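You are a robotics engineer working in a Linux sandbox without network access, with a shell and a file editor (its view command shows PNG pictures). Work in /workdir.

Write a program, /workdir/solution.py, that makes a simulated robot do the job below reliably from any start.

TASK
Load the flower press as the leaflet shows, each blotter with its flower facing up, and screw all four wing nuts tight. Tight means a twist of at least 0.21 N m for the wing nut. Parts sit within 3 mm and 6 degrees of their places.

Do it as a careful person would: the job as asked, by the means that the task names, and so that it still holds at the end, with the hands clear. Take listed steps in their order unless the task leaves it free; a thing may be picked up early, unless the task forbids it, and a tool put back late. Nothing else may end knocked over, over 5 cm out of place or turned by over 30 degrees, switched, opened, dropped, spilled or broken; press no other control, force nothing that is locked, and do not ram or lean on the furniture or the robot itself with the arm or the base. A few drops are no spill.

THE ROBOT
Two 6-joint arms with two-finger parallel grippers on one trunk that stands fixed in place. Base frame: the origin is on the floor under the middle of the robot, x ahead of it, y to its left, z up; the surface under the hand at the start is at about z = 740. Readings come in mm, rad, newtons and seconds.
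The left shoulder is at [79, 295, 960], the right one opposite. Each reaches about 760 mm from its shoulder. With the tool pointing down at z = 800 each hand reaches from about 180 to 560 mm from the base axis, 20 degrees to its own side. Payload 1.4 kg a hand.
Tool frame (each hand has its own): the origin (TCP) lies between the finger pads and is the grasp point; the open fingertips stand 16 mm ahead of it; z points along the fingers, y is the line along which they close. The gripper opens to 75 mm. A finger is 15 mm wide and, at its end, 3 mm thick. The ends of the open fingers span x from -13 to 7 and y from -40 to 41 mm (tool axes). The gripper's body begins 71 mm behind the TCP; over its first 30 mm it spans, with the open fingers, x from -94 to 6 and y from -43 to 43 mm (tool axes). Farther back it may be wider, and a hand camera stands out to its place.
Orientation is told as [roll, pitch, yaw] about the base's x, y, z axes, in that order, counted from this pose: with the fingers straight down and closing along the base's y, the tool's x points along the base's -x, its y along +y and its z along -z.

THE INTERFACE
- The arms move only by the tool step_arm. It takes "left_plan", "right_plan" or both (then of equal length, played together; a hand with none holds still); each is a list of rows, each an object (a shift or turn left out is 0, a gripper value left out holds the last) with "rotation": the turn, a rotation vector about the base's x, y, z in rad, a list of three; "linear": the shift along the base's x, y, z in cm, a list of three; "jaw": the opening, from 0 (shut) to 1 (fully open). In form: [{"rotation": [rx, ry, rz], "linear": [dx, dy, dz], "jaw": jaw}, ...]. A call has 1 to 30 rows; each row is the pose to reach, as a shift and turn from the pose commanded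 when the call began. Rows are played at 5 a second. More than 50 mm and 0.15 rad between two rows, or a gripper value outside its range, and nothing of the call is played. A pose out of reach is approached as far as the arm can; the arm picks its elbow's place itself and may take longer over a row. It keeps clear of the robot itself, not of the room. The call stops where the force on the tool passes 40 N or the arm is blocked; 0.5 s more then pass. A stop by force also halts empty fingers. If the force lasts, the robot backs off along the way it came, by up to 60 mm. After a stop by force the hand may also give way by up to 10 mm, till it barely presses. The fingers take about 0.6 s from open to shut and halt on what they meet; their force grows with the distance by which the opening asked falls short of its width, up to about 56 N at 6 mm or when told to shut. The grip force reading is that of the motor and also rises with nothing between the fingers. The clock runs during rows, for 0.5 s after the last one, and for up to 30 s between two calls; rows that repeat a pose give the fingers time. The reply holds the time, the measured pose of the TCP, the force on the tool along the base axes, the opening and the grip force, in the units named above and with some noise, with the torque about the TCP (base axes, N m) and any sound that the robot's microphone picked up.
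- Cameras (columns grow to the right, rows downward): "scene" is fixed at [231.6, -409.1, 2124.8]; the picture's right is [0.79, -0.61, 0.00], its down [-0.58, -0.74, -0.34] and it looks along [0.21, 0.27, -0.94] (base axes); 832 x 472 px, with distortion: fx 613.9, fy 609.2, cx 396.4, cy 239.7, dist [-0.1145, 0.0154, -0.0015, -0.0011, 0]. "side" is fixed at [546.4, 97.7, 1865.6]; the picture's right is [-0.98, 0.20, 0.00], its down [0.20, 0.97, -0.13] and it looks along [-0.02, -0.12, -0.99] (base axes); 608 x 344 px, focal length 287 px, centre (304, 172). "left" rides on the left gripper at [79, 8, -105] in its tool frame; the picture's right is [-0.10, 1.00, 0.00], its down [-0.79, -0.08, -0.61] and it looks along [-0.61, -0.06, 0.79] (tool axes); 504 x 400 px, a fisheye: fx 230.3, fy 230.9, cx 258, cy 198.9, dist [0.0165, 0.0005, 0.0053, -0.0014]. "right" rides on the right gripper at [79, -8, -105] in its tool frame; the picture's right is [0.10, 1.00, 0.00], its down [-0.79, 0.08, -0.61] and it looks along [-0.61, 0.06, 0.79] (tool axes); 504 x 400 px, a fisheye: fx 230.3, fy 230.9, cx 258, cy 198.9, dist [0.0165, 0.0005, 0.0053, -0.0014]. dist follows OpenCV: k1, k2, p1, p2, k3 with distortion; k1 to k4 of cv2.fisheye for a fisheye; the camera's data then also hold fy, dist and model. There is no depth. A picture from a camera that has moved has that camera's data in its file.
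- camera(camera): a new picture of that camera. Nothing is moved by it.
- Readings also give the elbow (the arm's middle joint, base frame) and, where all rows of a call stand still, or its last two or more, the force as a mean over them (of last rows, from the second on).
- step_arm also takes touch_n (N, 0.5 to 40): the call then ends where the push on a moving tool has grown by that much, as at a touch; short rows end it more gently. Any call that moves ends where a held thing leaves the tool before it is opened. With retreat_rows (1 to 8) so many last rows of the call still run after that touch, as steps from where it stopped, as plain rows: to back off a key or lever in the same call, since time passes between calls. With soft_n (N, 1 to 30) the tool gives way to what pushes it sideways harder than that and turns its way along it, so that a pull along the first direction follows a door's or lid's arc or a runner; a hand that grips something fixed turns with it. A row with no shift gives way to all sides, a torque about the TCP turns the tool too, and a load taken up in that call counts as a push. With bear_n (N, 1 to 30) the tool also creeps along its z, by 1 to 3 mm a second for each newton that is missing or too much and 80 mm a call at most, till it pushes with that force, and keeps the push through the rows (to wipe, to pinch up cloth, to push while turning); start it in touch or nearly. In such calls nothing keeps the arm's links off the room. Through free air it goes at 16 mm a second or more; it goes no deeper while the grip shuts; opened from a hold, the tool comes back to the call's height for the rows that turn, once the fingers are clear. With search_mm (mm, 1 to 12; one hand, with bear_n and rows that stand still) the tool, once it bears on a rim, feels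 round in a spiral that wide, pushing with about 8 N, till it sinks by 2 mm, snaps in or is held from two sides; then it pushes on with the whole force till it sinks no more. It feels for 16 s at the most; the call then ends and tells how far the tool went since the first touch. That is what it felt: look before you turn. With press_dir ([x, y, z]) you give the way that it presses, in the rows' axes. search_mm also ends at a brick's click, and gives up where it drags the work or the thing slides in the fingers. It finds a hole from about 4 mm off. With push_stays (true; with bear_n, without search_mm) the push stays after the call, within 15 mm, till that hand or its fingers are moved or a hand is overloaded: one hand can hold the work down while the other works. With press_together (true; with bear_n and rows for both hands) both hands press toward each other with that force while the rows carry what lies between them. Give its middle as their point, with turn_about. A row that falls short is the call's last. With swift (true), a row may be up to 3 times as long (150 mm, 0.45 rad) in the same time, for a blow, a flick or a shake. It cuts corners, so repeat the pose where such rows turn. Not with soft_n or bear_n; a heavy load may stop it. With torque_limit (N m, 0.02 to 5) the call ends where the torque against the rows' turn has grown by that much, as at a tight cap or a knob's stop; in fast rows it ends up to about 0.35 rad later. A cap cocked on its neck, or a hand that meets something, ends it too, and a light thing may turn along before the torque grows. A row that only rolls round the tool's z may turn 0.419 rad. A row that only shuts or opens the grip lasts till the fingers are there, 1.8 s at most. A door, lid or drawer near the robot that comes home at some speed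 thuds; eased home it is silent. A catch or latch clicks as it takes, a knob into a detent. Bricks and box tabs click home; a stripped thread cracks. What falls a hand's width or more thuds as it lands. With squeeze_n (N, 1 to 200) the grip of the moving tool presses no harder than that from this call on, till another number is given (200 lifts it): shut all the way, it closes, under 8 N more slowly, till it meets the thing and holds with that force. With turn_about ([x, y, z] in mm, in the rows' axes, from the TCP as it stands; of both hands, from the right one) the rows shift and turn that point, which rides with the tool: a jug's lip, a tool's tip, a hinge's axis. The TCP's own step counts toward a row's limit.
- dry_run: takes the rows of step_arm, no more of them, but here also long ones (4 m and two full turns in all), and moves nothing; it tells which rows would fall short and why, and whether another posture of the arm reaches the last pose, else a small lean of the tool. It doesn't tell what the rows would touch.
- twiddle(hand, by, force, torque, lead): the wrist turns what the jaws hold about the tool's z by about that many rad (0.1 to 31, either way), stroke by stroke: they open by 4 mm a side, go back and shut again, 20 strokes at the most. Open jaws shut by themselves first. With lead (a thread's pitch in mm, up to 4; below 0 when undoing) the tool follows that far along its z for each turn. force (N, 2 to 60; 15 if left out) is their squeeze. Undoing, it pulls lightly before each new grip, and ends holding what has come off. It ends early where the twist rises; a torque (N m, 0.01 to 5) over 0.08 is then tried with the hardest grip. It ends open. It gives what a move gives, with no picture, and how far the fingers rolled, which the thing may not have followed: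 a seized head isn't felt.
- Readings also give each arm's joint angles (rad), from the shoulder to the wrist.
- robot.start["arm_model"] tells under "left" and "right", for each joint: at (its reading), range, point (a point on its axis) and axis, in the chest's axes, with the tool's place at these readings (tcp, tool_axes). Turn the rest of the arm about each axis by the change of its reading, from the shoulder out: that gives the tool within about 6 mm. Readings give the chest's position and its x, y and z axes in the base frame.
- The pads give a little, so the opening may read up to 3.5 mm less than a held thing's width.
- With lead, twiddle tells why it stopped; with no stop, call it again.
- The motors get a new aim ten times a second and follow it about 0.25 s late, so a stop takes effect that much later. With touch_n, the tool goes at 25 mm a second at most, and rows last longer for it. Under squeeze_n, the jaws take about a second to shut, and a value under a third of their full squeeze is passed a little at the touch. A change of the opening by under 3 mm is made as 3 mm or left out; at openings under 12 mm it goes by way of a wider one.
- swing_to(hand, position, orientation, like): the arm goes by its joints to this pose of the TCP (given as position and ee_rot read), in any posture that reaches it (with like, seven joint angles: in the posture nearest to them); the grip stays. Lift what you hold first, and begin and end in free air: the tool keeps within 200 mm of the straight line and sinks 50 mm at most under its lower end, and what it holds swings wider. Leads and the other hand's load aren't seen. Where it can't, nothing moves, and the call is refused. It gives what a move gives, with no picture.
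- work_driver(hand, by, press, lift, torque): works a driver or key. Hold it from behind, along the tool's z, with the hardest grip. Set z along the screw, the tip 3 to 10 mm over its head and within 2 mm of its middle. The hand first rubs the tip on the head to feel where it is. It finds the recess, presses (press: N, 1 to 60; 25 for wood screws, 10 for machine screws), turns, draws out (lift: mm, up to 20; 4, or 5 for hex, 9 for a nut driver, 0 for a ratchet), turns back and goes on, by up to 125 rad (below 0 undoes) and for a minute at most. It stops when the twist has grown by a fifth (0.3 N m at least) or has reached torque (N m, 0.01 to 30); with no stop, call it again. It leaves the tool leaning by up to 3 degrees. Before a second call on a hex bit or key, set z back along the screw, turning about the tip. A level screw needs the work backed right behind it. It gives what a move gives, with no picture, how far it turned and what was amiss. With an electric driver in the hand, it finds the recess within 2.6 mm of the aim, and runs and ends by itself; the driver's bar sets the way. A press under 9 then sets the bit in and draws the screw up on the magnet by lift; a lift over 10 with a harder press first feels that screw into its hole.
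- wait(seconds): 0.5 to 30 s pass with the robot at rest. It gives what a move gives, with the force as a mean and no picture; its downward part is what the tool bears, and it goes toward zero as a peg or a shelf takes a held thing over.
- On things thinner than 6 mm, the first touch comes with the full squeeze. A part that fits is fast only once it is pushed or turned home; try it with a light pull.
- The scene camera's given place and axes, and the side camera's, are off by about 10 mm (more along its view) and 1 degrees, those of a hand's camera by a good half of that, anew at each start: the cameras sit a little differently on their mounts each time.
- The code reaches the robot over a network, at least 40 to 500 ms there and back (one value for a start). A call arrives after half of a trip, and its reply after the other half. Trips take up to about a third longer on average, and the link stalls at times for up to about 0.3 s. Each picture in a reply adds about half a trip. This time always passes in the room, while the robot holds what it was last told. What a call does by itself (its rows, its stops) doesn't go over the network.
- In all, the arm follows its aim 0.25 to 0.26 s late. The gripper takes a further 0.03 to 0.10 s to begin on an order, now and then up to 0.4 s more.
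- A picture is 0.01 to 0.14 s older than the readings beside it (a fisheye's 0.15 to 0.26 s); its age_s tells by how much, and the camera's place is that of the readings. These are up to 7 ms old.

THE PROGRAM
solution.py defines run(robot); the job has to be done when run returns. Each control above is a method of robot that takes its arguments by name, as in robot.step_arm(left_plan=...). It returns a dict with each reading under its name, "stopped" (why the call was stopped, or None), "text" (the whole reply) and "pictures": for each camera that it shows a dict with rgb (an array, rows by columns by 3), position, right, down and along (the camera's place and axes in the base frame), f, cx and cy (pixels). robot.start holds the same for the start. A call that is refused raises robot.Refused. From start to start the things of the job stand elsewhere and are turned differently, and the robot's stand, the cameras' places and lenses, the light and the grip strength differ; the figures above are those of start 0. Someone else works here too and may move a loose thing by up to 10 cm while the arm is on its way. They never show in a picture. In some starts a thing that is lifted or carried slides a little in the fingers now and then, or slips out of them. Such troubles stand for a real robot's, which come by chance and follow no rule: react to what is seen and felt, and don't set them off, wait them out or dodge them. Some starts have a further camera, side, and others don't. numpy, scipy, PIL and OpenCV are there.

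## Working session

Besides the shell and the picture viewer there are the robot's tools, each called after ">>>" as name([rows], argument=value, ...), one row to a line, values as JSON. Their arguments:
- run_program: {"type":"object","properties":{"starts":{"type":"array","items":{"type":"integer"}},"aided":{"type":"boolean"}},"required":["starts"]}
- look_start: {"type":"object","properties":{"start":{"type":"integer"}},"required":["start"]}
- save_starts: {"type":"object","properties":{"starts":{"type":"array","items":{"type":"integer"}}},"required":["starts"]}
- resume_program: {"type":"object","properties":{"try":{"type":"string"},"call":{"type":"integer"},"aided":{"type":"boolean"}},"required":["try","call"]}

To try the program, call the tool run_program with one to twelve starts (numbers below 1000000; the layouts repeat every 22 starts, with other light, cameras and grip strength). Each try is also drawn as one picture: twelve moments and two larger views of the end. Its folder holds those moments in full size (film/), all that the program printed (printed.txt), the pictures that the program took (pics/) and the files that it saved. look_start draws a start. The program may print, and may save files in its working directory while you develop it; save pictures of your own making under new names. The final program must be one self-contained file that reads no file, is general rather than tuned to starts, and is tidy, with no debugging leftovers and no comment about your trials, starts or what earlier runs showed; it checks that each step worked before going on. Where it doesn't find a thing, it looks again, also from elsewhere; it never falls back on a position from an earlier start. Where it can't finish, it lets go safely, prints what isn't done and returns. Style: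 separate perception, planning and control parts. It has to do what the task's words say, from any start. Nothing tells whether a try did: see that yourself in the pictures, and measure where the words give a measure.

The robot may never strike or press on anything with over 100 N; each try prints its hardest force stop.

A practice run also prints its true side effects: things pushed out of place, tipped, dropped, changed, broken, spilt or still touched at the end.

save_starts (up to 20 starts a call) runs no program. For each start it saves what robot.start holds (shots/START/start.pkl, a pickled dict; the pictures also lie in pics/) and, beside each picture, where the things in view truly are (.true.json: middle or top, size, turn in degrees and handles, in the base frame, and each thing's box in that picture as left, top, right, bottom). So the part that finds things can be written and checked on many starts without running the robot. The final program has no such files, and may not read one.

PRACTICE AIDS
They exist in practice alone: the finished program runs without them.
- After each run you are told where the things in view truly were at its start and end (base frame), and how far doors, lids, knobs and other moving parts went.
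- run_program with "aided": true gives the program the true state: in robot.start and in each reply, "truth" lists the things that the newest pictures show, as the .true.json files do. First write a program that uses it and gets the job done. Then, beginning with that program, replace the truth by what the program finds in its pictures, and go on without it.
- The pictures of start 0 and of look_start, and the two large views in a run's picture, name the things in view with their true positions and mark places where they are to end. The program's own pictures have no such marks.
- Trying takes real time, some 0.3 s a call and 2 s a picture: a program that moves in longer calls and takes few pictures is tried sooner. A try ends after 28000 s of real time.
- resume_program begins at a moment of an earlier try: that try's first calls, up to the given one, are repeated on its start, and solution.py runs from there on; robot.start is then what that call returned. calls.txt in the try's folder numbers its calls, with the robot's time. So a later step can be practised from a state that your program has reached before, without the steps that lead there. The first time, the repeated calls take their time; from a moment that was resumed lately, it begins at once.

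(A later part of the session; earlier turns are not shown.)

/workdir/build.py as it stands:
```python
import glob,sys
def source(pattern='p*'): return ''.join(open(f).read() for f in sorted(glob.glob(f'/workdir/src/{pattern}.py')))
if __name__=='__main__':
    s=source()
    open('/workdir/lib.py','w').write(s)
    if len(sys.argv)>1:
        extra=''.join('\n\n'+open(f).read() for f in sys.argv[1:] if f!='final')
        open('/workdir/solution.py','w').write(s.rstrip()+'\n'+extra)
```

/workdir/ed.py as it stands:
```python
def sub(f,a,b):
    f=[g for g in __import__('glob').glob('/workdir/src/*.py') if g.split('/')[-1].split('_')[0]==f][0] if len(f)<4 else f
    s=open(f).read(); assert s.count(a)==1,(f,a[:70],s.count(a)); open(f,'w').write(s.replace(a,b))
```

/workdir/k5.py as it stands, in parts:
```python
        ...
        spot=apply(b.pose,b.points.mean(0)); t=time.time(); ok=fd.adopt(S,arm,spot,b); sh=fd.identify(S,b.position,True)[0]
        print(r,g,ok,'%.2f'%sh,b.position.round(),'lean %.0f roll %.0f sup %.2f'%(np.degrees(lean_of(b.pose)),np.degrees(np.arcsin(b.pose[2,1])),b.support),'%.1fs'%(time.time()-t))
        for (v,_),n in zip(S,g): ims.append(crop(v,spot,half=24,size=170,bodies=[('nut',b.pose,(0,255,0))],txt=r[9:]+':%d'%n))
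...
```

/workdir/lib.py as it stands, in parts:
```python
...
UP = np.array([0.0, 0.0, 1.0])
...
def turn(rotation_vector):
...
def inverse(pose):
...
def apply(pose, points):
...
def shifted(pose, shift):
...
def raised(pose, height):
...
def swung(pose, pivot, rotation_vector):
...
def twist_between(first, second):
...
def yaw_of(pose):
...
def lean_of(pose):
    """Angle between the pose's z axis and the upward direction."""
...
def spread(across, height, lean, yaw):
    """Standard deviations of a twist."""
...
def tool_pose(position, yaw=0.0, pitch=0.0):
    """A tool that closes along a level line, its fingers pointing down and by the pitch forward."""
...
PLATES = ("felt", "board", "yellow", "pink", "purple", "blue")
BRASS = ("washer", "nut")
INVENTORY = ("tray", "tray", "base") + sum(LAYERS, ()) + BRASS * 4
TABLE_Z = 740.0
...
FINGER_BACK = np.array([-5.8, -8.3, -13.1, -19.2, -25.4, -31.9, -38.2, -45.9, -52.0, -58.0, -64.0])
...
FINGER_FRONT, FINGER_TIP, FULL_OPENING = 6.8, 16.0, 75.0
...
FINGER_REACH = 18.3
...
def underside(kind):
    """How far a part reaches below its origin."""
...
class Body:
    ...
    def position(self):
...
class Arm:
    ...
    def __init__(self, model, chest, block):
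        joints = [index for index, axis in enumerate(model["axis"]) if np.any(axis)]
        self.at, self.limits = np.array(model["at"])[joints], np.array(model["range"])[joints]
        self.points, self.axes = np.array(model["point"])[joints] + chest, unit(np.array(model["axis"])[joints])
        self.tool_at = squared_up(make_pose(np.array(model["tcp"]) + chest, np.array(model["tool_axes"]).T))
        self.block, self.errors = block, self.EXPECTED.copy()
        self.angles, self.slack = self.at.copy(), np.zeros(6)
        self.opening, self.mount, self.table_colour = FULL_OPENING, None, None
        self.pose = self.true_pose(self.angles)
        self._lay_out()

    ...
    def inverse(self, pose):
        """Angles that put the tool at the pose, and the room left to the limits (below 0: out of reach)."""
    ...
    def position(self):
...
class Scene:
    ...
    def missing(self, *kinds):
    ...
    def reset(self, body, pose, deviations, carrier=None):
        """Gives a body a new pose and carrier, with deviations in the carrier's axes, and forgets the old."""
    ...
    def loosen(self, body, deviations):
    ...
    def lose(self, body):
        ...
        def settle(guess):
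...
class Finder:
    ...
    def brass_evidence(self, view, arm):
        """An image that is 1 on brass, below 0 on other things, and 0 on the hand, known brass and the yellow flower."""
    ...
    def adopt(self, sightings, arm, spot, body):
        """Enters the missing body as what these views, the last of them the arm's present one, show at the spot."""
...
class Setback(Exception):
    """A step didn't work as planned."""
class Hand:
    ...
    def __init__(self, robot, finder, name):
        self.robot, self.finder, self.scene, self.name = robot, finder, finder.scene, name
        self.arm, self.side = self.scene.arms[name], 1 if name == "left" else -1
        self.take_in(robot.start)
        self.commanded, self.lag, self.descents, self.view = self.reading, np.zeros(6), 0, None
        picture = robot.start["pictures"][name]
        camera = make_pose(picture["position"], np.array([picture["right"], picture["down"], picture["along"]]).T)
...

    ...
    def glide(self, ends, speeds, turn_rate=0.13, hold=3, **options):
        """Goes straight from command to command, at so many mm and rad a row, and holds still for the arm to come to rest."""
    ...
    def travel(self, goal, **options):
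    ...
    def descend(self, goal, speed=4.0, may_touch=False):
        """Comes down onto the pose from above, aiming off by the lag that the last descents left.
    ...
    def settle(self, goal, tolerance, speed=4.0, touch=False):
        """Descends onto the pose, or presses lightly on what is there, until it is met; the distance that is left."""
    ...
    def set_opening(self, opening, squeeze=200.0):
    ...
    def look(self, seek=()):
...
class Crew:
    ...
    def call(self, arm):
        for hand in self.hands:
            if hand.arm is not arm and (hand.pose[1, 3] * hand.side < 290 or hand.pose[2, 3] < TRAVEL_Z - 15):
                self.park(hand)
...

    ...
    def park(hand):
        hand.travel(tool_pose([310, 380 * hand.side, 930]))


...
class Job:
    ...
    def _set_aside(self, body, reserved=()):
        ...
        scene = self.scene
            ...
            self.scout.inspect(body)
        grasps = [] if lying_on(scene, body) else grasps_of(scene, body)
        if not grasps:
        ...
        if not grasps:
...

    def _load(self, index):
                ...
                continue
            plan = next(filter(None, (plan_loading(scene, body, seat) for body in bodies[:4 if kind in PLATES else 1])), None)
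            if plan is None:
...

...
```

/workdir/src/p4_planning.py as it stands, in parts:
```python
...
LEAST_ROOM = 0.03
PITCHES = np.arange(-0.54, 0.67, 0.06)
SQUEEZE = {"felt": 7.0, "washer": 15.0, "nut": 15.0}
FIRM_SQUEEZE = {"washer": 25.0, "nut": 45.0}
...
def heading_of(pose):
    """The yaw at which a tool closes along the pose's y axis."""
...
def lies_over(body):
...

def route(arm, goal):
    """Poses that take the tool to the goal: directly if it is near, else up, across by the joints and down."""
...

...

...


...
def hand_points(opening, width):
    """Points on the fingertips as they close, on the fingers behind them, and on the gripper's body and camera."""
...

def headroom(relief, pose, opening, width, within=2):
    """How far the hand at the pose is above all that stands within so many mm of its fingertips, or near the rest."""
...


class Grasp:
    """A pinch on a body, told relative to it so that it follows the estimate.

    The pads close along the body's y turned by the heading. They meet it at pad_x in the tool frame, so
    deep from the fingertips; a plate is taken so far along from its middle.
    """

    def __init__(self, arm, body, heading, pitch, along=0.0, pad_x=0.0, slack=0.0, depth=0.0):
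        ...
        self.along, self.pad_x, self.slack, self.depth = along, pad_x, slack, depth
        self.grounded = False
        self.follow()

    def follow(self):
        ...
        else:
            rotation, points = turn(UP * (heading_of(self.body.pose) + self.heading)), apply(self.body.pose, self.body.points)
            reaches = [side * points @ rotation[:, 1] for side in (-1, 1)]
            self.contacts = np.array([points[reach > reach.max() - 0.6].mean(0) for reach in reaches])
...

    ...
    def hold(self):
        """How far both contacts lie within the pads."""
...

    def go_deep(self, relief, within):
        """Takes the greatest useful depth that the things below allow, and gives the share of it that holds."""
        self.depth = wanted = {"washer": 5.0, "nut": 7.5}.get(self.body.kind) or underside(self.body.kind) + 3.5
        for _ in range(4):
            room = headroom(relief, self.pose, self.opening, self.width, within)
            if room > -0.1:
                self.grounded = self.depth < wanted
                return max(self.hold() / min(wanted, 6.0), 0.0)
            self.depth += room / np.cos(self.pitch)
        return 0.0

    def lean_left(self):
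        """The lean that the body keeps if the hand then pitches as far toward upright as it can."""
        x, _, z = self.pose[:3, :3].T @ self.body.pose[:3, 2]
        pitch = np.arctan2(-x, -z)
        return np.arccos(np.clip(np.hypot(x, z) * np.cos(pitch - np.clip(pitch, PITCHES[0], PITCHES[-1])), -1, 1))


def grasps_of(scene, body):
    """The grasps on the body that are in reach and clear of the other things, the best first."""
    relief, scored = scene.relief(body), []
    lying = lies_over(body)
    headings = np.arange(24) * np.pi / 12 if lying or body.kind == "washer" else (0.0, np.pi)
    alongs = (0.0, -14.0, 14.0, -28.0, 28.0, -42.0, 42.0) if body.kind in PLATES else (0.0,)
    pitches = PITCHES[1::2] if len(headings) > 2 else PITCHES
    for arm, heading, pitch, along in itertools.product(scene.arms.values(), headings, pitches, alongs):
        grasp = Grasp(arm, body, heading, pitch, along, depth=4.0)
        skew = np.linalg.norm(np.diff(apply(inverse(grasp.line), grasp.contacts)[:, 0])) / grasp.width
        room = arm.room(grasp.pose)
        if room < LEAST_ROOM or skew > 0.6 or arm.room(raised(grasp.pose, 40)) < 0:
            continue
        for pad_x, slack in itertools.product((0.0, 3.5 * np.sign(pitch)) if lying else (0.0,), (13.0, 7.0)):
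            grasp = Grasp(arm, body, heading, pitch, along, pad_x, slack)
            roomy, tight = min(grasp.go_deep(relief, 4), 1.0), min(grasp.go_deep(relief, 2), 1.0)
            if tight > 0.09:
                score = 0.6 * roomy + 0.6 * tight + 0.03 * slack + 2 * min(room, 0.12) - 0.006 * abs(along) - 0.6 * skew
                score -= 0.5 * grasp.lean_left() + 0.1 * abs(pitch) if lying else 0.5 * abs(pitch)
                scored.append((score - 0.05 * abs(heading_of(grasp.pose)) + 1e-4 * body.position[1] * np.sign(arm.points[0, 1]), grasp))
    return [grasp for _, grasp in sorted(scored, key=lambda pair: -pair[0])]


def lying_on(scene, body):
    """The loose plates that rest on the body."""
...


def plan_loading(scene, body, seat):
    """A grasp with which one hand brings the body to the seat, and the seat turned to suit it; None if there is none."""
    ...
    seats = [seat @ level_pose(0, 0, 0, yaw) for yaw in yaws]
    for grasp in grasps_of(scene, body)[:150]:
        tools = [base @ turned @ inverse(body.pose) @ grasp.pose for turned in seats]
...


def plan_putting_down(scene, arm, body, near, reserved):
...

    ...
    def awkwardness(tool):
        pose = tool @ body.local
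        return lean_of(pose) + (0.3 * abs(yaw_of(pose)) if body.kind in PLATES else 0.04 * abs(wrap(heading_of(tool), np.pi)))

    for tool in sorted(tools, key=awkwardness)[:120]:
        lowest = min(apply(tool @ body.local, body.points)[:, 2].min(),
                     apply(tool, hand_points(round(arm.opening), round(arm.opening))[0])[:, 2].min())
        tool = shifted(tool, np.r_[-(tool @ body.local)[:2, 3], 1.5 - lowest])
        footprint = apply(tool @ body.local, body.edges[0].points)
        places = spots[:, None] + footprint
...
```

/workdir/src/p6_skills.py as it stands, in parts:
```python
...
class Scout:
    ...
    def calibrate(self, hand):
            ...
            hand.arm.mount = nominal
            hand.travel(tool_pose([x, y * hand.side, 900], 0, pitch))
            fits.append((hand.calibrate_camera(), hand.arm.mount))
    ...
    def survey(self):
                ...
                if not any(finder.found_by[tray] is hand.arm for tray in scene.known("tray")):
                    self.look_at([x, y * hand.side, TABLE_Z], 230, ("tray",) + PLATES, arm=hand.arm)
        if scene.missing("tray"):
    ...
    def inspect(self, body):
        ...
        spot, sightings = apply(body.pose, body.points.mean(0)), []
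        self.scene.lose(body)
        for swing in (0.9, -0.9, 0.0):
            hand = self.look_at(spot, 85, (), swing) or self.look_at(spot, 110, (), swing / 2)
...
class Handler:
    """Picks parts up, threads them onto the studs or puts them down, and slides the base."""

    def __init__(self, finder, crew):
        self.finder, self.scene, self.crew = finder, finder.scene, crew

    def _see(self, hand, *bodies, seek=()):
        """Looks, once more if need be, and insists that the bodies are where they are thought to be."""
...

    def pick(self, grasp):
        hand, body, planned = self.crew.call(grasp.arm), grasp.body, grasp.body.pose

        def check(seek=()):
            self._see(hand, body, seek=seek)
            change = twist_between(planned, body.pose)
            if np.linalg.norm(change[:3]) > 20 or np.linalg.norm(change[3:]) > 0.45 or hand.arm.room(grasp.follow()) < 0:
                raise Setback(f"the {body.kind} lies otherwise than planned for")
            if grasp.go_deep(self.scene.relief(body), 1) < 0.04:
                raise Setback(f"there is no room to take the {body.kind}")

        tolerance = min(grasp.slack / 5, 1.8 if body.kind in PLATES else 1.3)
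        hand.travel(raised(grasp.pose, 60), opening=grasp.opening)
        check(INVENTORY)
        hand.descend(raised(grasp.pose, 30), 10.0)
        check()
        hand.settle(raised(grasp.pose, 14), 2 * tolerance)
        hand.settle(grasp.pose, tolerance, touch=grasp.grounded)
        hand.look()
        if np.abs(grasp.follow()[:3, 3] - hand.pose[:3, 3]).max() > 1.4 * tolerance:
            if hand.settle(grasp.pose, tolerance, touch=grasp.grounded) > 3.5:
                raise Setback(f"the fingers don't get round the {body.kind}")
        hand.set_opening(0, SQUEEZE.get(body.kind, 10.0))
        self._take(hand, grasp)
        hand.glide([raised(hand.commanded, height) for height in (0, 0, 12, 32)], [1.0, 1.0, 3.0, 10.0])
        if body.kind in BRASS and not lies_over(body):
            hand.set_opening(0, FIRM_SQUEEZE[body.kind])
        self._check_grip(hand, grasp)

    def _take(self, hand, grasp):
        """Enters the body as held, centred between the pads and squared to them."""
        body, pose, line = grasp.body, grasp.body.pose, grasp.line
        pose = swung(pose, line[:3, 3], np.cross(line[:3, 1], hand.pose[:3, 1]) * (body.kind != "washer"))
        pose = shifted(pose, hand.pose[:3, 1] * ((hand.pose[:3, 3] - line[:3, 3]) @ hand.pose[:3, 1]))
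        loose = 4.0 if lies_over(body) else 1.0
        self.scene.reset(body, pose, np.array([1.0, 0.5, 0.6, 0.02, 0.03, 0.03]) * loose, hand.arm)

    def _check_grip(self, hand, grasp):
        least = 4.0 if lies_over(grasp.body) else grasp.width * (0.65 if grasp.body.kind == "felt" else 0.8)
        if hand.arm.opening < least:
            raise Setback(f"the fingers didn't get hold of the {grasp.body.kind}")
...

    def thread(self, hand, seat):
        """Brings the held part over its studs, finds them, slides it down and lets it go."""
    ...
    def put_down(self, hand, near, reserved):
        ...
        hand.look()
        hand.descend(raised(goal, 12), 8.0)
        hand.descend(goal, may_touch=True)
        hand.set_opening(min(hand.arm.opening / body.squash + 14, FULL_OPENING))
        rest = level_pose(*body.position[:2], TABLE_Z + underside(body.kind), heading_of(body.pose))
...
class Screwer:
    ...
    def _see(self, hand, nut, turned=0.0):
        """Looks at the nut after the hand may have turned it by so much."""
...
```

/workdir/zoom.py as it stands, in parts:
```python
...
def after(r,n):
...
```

View /workdir/v/a.png

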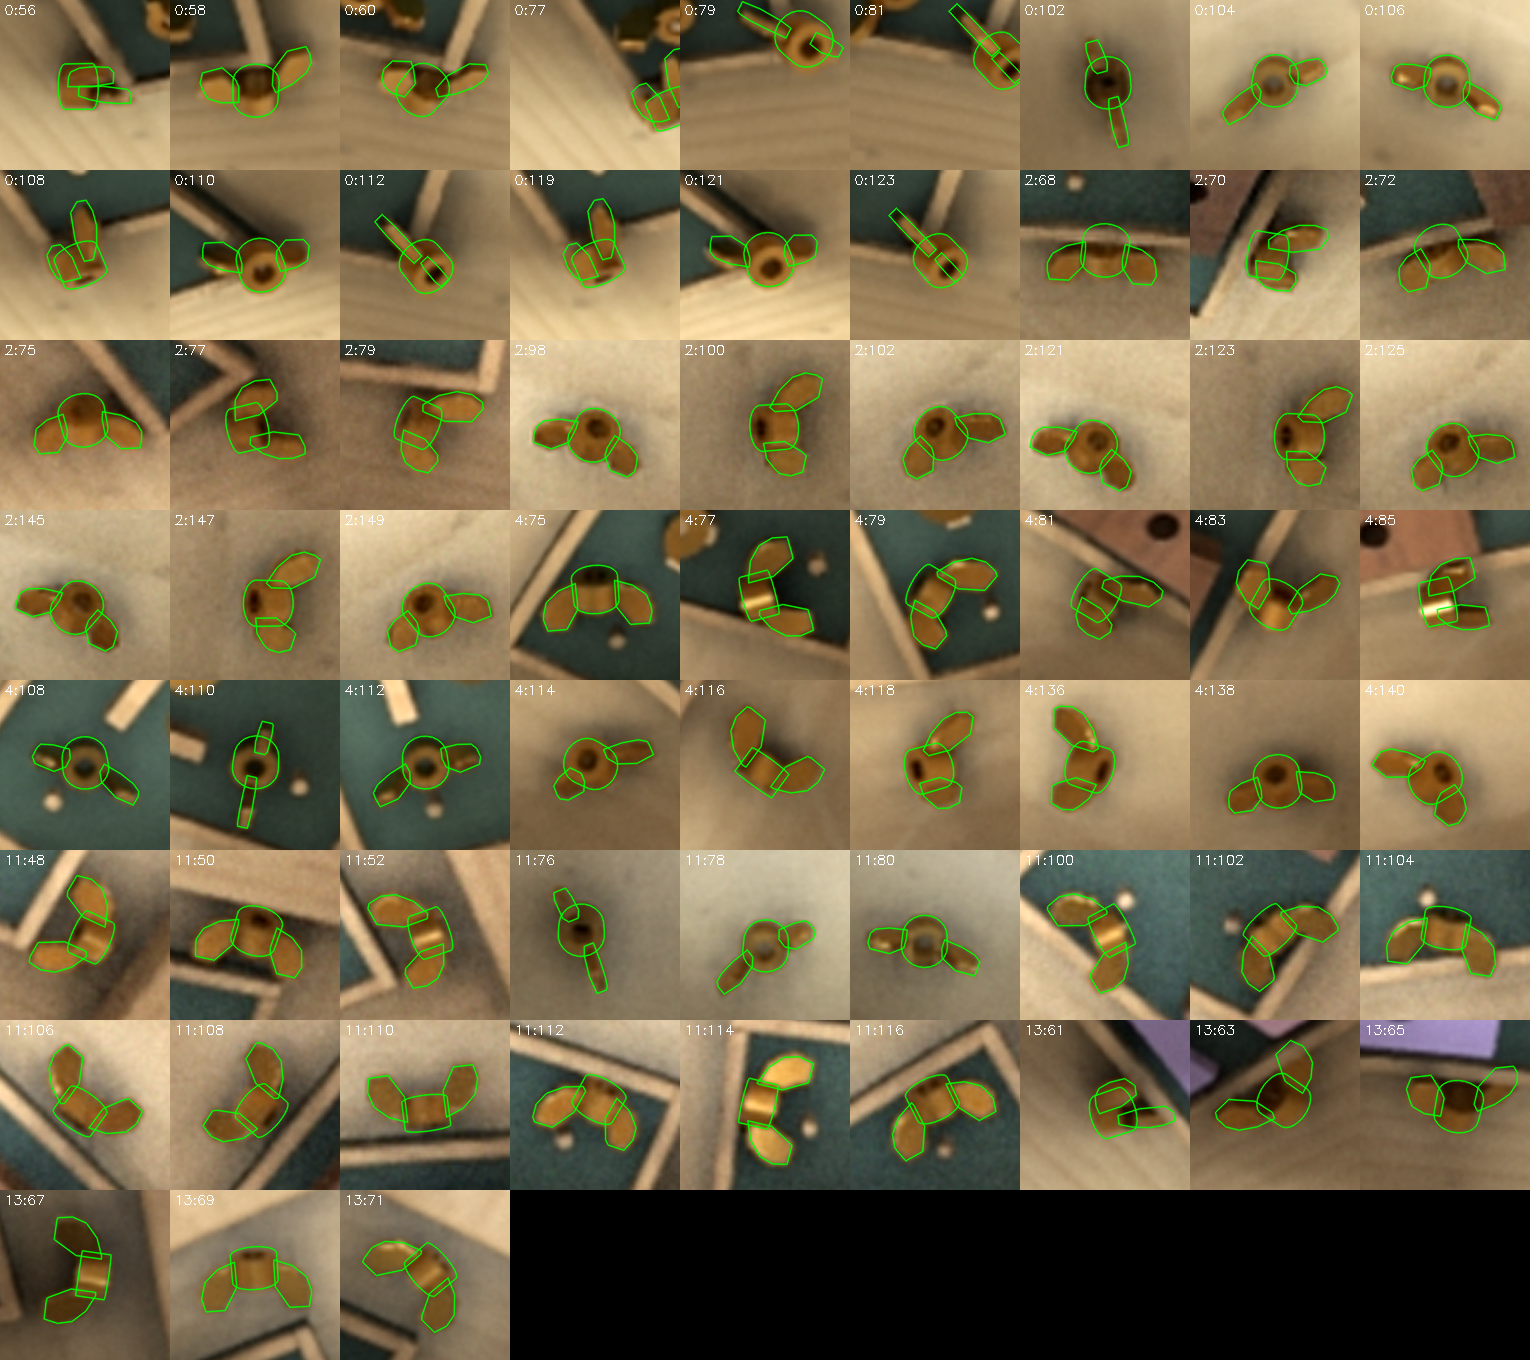

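```bash
cd /workdir; cat > e3.py <<'E'
from ed import sub
# --- planning
sub('p4','''    The pads close along the body's y turned by the heading. They meet it at pad_x in the tool frame, so
    deep from the fingertips; a plate is taken so far along from its middle.
''','''    The pads close along the body's y turned by the heading. They meet it at pad_x in the tool frame, so
    deep from the fingertips; a plate is taken so far along from its middle. Pads that close across a
    lying nut's wings pass between them and take the upper half of its hub.
''')
sub('p4','''        self.grounded = False
        self.follow()
''','''        self.by_hub, self.grounded = lies_over(body) and abs(np.sin(heading)) > 0.7, False
        self.follow()
''')
sub('p4','''            rotation, points = turn(UP * (heading_of(self.body.pose) + self.heading)), apply(self.body.pose, self.body.points)
''','''            rotation = turn(UP * (heading_of(self.body.pose) + self.heading))
            points = apply(self.body.pose, self.body.parts[0] if self.by_hub else self.body.points)
            points = points[points[:, 2] > points[:, 2].max() - 5.5] if self.by_hub else points
''')
s=open('src/p4_planning.py').read()
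a=s.index('    def go_deep('); b=s.index('def lying_on(')
s=s[:a]+'''    def go_deep(self, relief, within):
        """Takes the greatest useful depth that the things below allow, and gives the share of it that holds.

        A grasp is grounded if the fingertips come down on what the body lies on, which makes their height sure.
        """
        wanted = 5.0 if self.by_hub else {"washer": 5.0, "nut": 7.5}.get(self.body.kind) or underside(self.body.kind) + 3.5
        self.depth = wanted
        for _ in range(4):
            room = headroom(relief, self.pose, self.opening, self.width, within)
            if room > -0.1:
                lowest = apply(self.body.pose, self.body.points)[:, 2].min()
                self.grounded = self.depth < wanted and fingertip_height(self.pose) < lowest + 2.0
                return min(max(self.hold(), 0.0) * (2.0 if self.grounded else 1.0) / min(wanted, 6.0), 1.0)
            self.depth += room / np.cos(self.pitch)
        return 0.0

    def unrest_left(self):
        """How badly the body comes to rest at best, if the hand pitches before it lets go."""
        local = inverse(self.pose) @ self.body.pose
        return min(unrest(tool_pose(np.zeros(3), 0, pitch) @ local) for pitch in PITCHES)

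    def suits(self, opening):
        """Whether the fingers' opening shows that they have the body between them, and nothing else."""
        if lies_over(self.body):
            return 6.0 < opening < (18.0 if self.by_hub else self.width + 3)
        return self.width * (0.65 if self.body.kind == "felt" else 0.8) < opening < self.width + 4


def grasps_of(scene, body, failed=()):
    """The grasps on the body that are in reach and clear of the other things, the best first.

    Failed are tool poses that didn't work; grasps like them come later.
    """
    relief, scored = scene.relief(body), []
    lying = lies_over(body)
    headings = np.arange(24) * np.pi / 12 if lying or body.kind == "washer" else (0.0, np.pi)
    alongs = (0.0, -14.0, 14.0, -28.0, 28.0, -42.0, 42.0) if body.kind in PLATES else (0.0,)
    pitches = PITCHES[::2] if len(headings) > 2 else PITCHES
    for arm, heading, pitch, along in itertools.product(scene.arms.values(), headings, pitches, alongs):
        grasp = Grasp(arm, body, heading, pitch, along, depth=4.0)
        skew = np.linalg.norm(np.diff(apply(inverse(grasp.line), grasp.contacts)[:, 0])) / grasp.width
        if grasp.by_hub:
            skew = 1.5 * abs(grasp.line[:3, 0] @ body.pose[:3, 2])
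        room = arm.room(grasp.pose)
        if room < LEAST_ROOM or skew > 0.6 or arm.room(raised(grasp.pose, 40)) < 0:
            continue
        merit = 2 * min(room, 0.12) - 0.006 * abs(along) - 0.6 * skew - 0.05 * abs(heading_of(grasp.pose))
        merit -= 0.45 * min(grasp.unrest_left(), 1.3) + 0.1 * abs(pitch) if lying else 0.5 * abs(pitch)
        merit -= 0.3 * sum(np.linalg.norm(twist_between(pose, grasp.pose) / spread(25, 25, 0.4, 0.5)) < 1 for pose in failed)
        for pad_x, slack in itertools.product((0.0, 3.5 * np.sign(pitch)) if lying else (0.0,), (13.0, 7.0)):
            grasp = Grasp(arm, body, heading, pitch, along, pad_x, slack)
            roomy, tight = grasp.go_deep(relief, 4), grasp.go_deep(relief, 2)
            if tight > 0.15:
                scored.append((merit + 0.6 * roomy + 0.6 * tight + 0.03 * slack + 1e-4 * body.position[1] * arm.side, grasp))
    return [grasp for _, grasp in sorted(scored, key=lambda pair: -pair[0])]


'''+s[b:]
open('src/p4_planning.py','w').write(s)
sub('p4','''def route(arm, goal):''','''def unrest(pose):
    """How badly a part comes to rest if it is let go in this pose.

    Below 1 it comes to stand. A nut that can't be brought that far is best laid level on its hub, from where it can.
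    """
    lean = lean_of(pose)
    return lean if lean < TIPPING_LEAN else 1 + abs(lean - LEVEL_LEAN) + abs(pose[2, 1]) / 2


def route(arm, goal):''')
sub('p4','''SQUEEZE = {"felt"''','''TIPPING_LEAN, LEVEL_LEAN = 0.62, 1.5
SQUEEZE = {"felt"''')
sub('p4','''def headroom(''','''def fingertip_height(pose):
    return apply(pose, [[x, 0, FINGER_REACH] for x in (FINGER_BACK[0], FINGER_FRONT)])[:, 2].min()


def headroom(''')
sub('p4','def plan_loading(scene, body, seat):','def plan_loading(scene, body, seat, failed):')
sub('p4','grasps_of(scene, body)[:150]','grasps_of(scene, body, failed)[:150]')
sub('p4','''return lean_of(pose) + (0.3 * abs(yaw_of(pose))''','''return unrest(pose) + (0.3 * abs(yaw_of(pose))''')
sub('p4','''        lowest = min(apply(tool @ body.local, body.points)[:, 2].min(),
                     apply(tool, hand_points(round(arm.opening), round(arm.opening))[0])[:, 2].min())
        tool = shifted(tool, np.r_[-(tool @ body.local)[:2, 3], 1.5 - lowest])
''','''        lowest = min(apply(tool @ body.local, body.points)[:, 2].min(), fingertip_height(tool))
        tool = shifted(tool, np.r_[-(tool @ body.local)[:2, 3], 0.1 - lowest])
''')
sub('p3','''        self.block, self.errors = block, self.EXPECTED.copy()
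''','''        self.side = np.sign(self.points[0, 1])
        self.block, self.errors = block, self.EXPECTED.copy()
''')
# --- control
sub('p5','''        self.arm, self.side = self.scene.arms[name], 1 if name == "left" else -1
''','''        self.arm = self.scene.arms[name]
''')
sub('p5','hand.pose[1, 3] * hand.side','hand.pose[1, 3] * hand.arm.side')
sub('p5','380 * hand.side','380 * hand.arm.side')
sub('p6','tool_pose([x, y * hand.side, 900]','tool_pose([x, y * hand.arm.side, 900]')
sub('p6','[x, y * hand.side, TABLE_Z]','[x, y * hand.arm.side, TABLE_Z]')
sub('p6','''        self.scene.lose(body)
        for swing in (0.9''','''        for other in self.scene.loose(*BRASS):
            if np.linalg.norm(other.position - body.position) < 12:
                self.scene.lose(other)
        for swing in (0.9''')
s=open('src/p6_skills.py').read()
a=s.index('    def pick('); b=s.index('    def thread(')
s=s[:a]+'''    def pick(self, grasp):
        hand, body, planned = self.crew.call(grasp.arm), grasp.body, grasp.pose
        self.failed.append(planned)

        def follow(distance, angle):
            """Moves the grasp along with the body's estimate, unless that has changed by more than this."""
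            earlier = grasp.pose
            change = twist_between(earlier, grasp.follow())
            if np.linalg.norm(change[:3]) > distance or np.linalg.norm(change[3:]) > angle or hand.arm.room(grasp.pose) < 0:
                raise Setback(f"the {body.kind} lies otherwise than planned for")
            if grasp.go_deep(self.scene.relief(body), 1) < 0.04:
                raise Setback(f"there is no room to take the {body.kind}")
            return grasp.pose

        tolerance = min(grasp.slack / 5, 1.8 if body.kind in PLATES else 1.3)
        hand.travel(raised(planned, 60), opening=grasp.opening)
        self._see(hand, body, seek=INVENTORY)
        hand.descend(raised(follow(25, 0.45), 30), 10.0)
        self._see(hand, body)
        hand.settle(raised(follow(10, 0.3), 14), 2 * tolerance)
        hand.settle(grasp.pose, tolerance, touch=grasp.grounded)
        hand.look()
        if np.abs(follow(6, 0.35)[:3, 3] - hand.pose[:3, 3]).max() > 1.4 * tolerance:
            if hand.settle(grasp.pose, tolerance, touch=grasp.grounded) > 3.5:
                raise Setback(f"the fingers don't get round the {body.kind}")
        hand.set_opening(0, SQUEEZE.get(body.kind, 10.0))
        if not grasp.suits(hand.arm.opening):
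            self.scene.loosen(body, spread(3, 0.2, 0.002, 0.1))
            raise Setback(f"the fingers didn't get hold of the {body.kind}")
        self._take(hand, grasp)
        hand.glide([raised(hand.commanded, height) for height in (0, 0, 12, 32)], [1.0, 1.0, 3.0, 10.0])
        if body.kind in BRASS and not lies_over(body):
            hand.set_opening(0, FIRM_SQUEEZE[body.kind])
        if lies_over(body):
            hand.look()
        else:
            self._see(hand, body)
        self.failed.clear()

    def _take(self, hand, grasp):
        """Enters the body as held, centred between the pads and squared to them."""
        body, middle, closing = grasp.body, grasp.line[:3, 3], hand.pose[:3, 1]
        axis = body.pose[:3, 2] if grasp.by_hub else grasp.line[:3, 1]
        pose = swung(body.pose, middle, np.cross(axis, closing) * np.sign(axis @ closing) * (body.kind != "washer"))
        pose = shifted(pose, closing * ((hand.pose[:3, 3] - middle) @ closing))
        loose = 4.0 if lies_over(body) else 1.0
        self.scene.reset(body, pose, np.array([1.0, 0.5, 0.6, 0.02, 0.03, 0.03]) * loose, hand.arm)

'''+s[b:]
open('src/p6_skills.py','w').write(s)
sub('p6','''    """Picks parts up, threads them onto the studs or puts them down, and slides the base."""

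    def __init__(self, finder, crew):
        self.finder, self.scene, self.crew = finder, finder.scene, crew
''','''    """Picks parts up, threads them onto the studs or puts them down, and slides the base."""

    def __init__(self, finder, crew):
        self.finder, self.scene, self.crew = finder, finder.scene, crew
        self.failed = []
''')
sub('p6','''        hand.descend(raised(goal, 12), 8.0)
        hand.descend(goal, may_touch=True)
''','''        hand.descend(raised(goal, 12), 8.0)
        hand.descend(raised(goal, -2), 3.0, may_touch=True)
''')
sub('p7','grasps = [] if lying_on(scene, body) else grasps_of(scene, body)','grasps = [] if lying_on(scene, body) else grasps_of(scene, body, self.handler.failed)')
sub('p7','plan_loading(scene, body, seat) for','plan_loading(scene, body, seat, self.handler.failed) for')
E
python e3.py; python build.py; cat > k6.py <<'E'
# grasps for inspected nuts with the plates taken away
from zoom import *
for r,g in (('026_start0',[56,58,60]),('026_start0',[108,110,112]),('026_start2',[68,70,72]),('026_start2',[75,77,79]),('026_start2',[98,100,102]),('026_start4',[75,77,79]),('026_start4',[81,83,85]),('026_start11',[48,50,52]),('026_start11',[100,102,104]),('026_start11',[106,108,110]),('026_start13',[61,63,65]),('026_start13',[67,69,71])):
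    S=[]
    for n in g:
        sc,fd,arm,view=after(r,n); S.append((view,fd.brass_evidence(view,arm)))
    for a in sc.arms.values(): a.side=np.sign(a.points[0,1])
    aim=arm.pose[:3,3]+arm.pose[:3,2]*85; b=min(sc.missing('nut'),key=lambda b:np.linalg.norm(b.position-aim))
    fd.adopt(S,arm,apply(b.pose,b.points.mean(0)),b)
    for p in sc.loose(*PLATES,'washer'): sc.lose(p)
    t=time.time(); G=grasps_of(sc,b); print(r[9:],b.position.round(),'lean %.0f roll %.0f'%(np.degrees(lean_of(b.pose)),np.degrees(np.arcsin(b.pose[2,1]))),len(G),'%.1fs'%(time.time()-t))
    for x in [next((x for x in G if x.by_hub==h),None) for h in ((G[0].by_hub,not G[0].by_hub) if G else ())]:
        if x: print('     ',G.index(x),'hub' if x.by_hub else 'wing','L' if x.arm.side>0 else 'R','pitch %.2f head %.2f depth %.1f hold %.1f gr %d slack %d width %.1f tips %.1f unrest %.2f'%(x.pitch,heading_of(x.pose),x.depth,x.hold(),x.grounded,x.slack,x.width,fingertip_height(x.pose),x.unrest_left()))
E
OMP_NUM_THREADS=1 python k6.py
```

```text
0 [ 631. -126.  747.] lean 85 roll 23 4 0.4s
      0 wing R pitch 0.66 head 0.33 depth 6.3 hold 0.9 gr 1 slack 13 width 28.2 tips 740.0 unrest 0.61
0 [ 613. -119.  750.] lean 149 roll -10 54 0.4s
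      0 hub R pitch 0.66 head 0.54 depth 5.0 hold 4.4 gr 0 slack 13 width 9.0 tips 749.5 unrest 1.84
2 [629.  82. 746.] lean 91 roll 0 10 0.4s
      0 wing L pitch 0.66 head -0.01 depth 5.6 hold 4.9 gr 1 slack 13 width 31.0 tips 740.0 unrest 1.08
2 [ 617. -173.  746.] lean 93 roll -0 21 0.4s
      0 hub R pitch 0.54 head -0.32 depth 5.0 hold 4.8 gr 0 slack 13 width 8.0 tips 745.0 unrest 1.12
2 [355. 135. 745.] lean 123 roll -0 408 0.8s
      0 wing L pitch -0.06 head 0.08 depth 3.2 hold 3.1 gr 1 slack 13 width 31.0 tips 740.0 unrest 1.02
      14 hub L pitch -0.06 head -1.49 depth 5.0 hold 4.7 gr 0 slack 13 width 10.0 tips 744.8 unrest 1.64
4 [542. 113. 751.] lean 92 roll -1 83 0.5s
      0 hub L pitch 0.66 head -0.94 depth 5.0 hold 4.8 gr 0 slack 13 width 8.0 tips 750.0 unrest 1.11
      24 wing L pitch 0.18 head 0.63 depth 1.7 hold 1.4 gr 0 slack 13 width 31.0 tips 749.0 unrest 1.03
4 [584. 191. 747.] lean 89 roll 20 20 0.5s
      0 hub L pitch 0.30 head 0.01 depth 5.0 hold 4.9 gr 0 slack 13 width 8.0 tips 745.3 unrest 1.07
11 [519.  42. 746.] lean 93 roll 2 18 0.6s
      0 wing R pitch 0.66 head 1.58 depth 4.2 hold 3.9 gr 1 slack 13 width 31.0 tips 740.9 unrest 0.42
      3 hub L pitch 0.30 head 0.01 depth 5.0 hold 4.8 gr 0 slack 7 width 8.0 tips 745.2 unrest 1.13
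11 [520. 273. 751.] lean 88 roll 1 177 0.6s
      0 hub L pitch -0.30 head 1.26 depth 5.0 hold 4.9 gr 0 slack 13 width 8.0 tips 749.2 unrest 1.04
      71 wing L pitch 0.06 head -0.31 depth 2.3 hold 2.1 gr 0 slack 13 width 31.0 tips 749.0 unrest 1.03
11 [349. 321. 745.] lean 124 roll 2 53 0.7s
      0 wing L pitch -0.06 head 0.06 depth 3.1 hold 2.7 gr 1 slack 13 width 31.0 tips 740.0 unrest 1.19
      25 hub L pitch -0.06 head -1.51 depth 0.9 hold 0.9 gr 0 slack 13 width 10.0 tips 749.0 unrest 1.67
13 [ 632. -278.  747.] lean 89 roll 21 0 0.4s
13 [435. -22. 746.] lean 91 roll 2 145 0.8s
      0 wing R pitch -0.06 head -0.35 depth 6.3 hold 5.8 gr 1 slack 13 width 31.0 tips 740.0 unrest 1.04
      15 hub R pitch 0.06 head 1.23 depth 5.0 hold 4.9 gr 0 slack 7 width 8.0 tips 745.8 unrest 1.11
```

```bash
cd /workdir; ls; wc -l src/*.py
```

```text
X0.pkl
__pycache__
a1.py
a10.py
a2.py
a3.py
a4.py
a5.py
a6.py
a7.py
a8.py
a9.py
all5.sh
b1.py
b2.py
b3.py
b4.py
b5.py
b6.py
b7.py
build.py
c1.py
c2.py
c3.py
c4.py
c5.py
c6.py
c7.py
common.py
d1.py
d2.py
d3.py
d4.py
d5.py
d6.py
d7.py
d8.py
dev.py
devtruth.py
e1.py
e2.py
e3.py
ed.py
f1.py
fitted.pkl
fp.pkl
fpts.pkl
g1.py
g2.py
g3.py
g4.py
g5.py
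g6.py
g7.py
h1.py
h2.py
h3.py
h4.py
harness.py
holes0.pkl
holes6.pkl
holes8.pkl
k1.py
k2.py
k3.py
k4.py
k5.py
k6.py
kin.py
lib.py
mounts.pkl
o1.txt
o2.txt
off.py
old
pics
poses.pkl
rig.py
runs
sh.py
shots
solution.py
src
ss.py
start0
stub.sh
sv.py
tr.py
v
x1.py
x2.py
zoom.py
   131 src/p0_geometry.py
   217 src/p1_model.py
   277 src/p2_vision.py
   309 src/p3_scene.py
   308 src/p3b_finder.py
   309 src/p4_planning.py
   157 src/p5_control.py
   380 src/p6_skills.py
   170 src/p7_job.py
  2258 total
```

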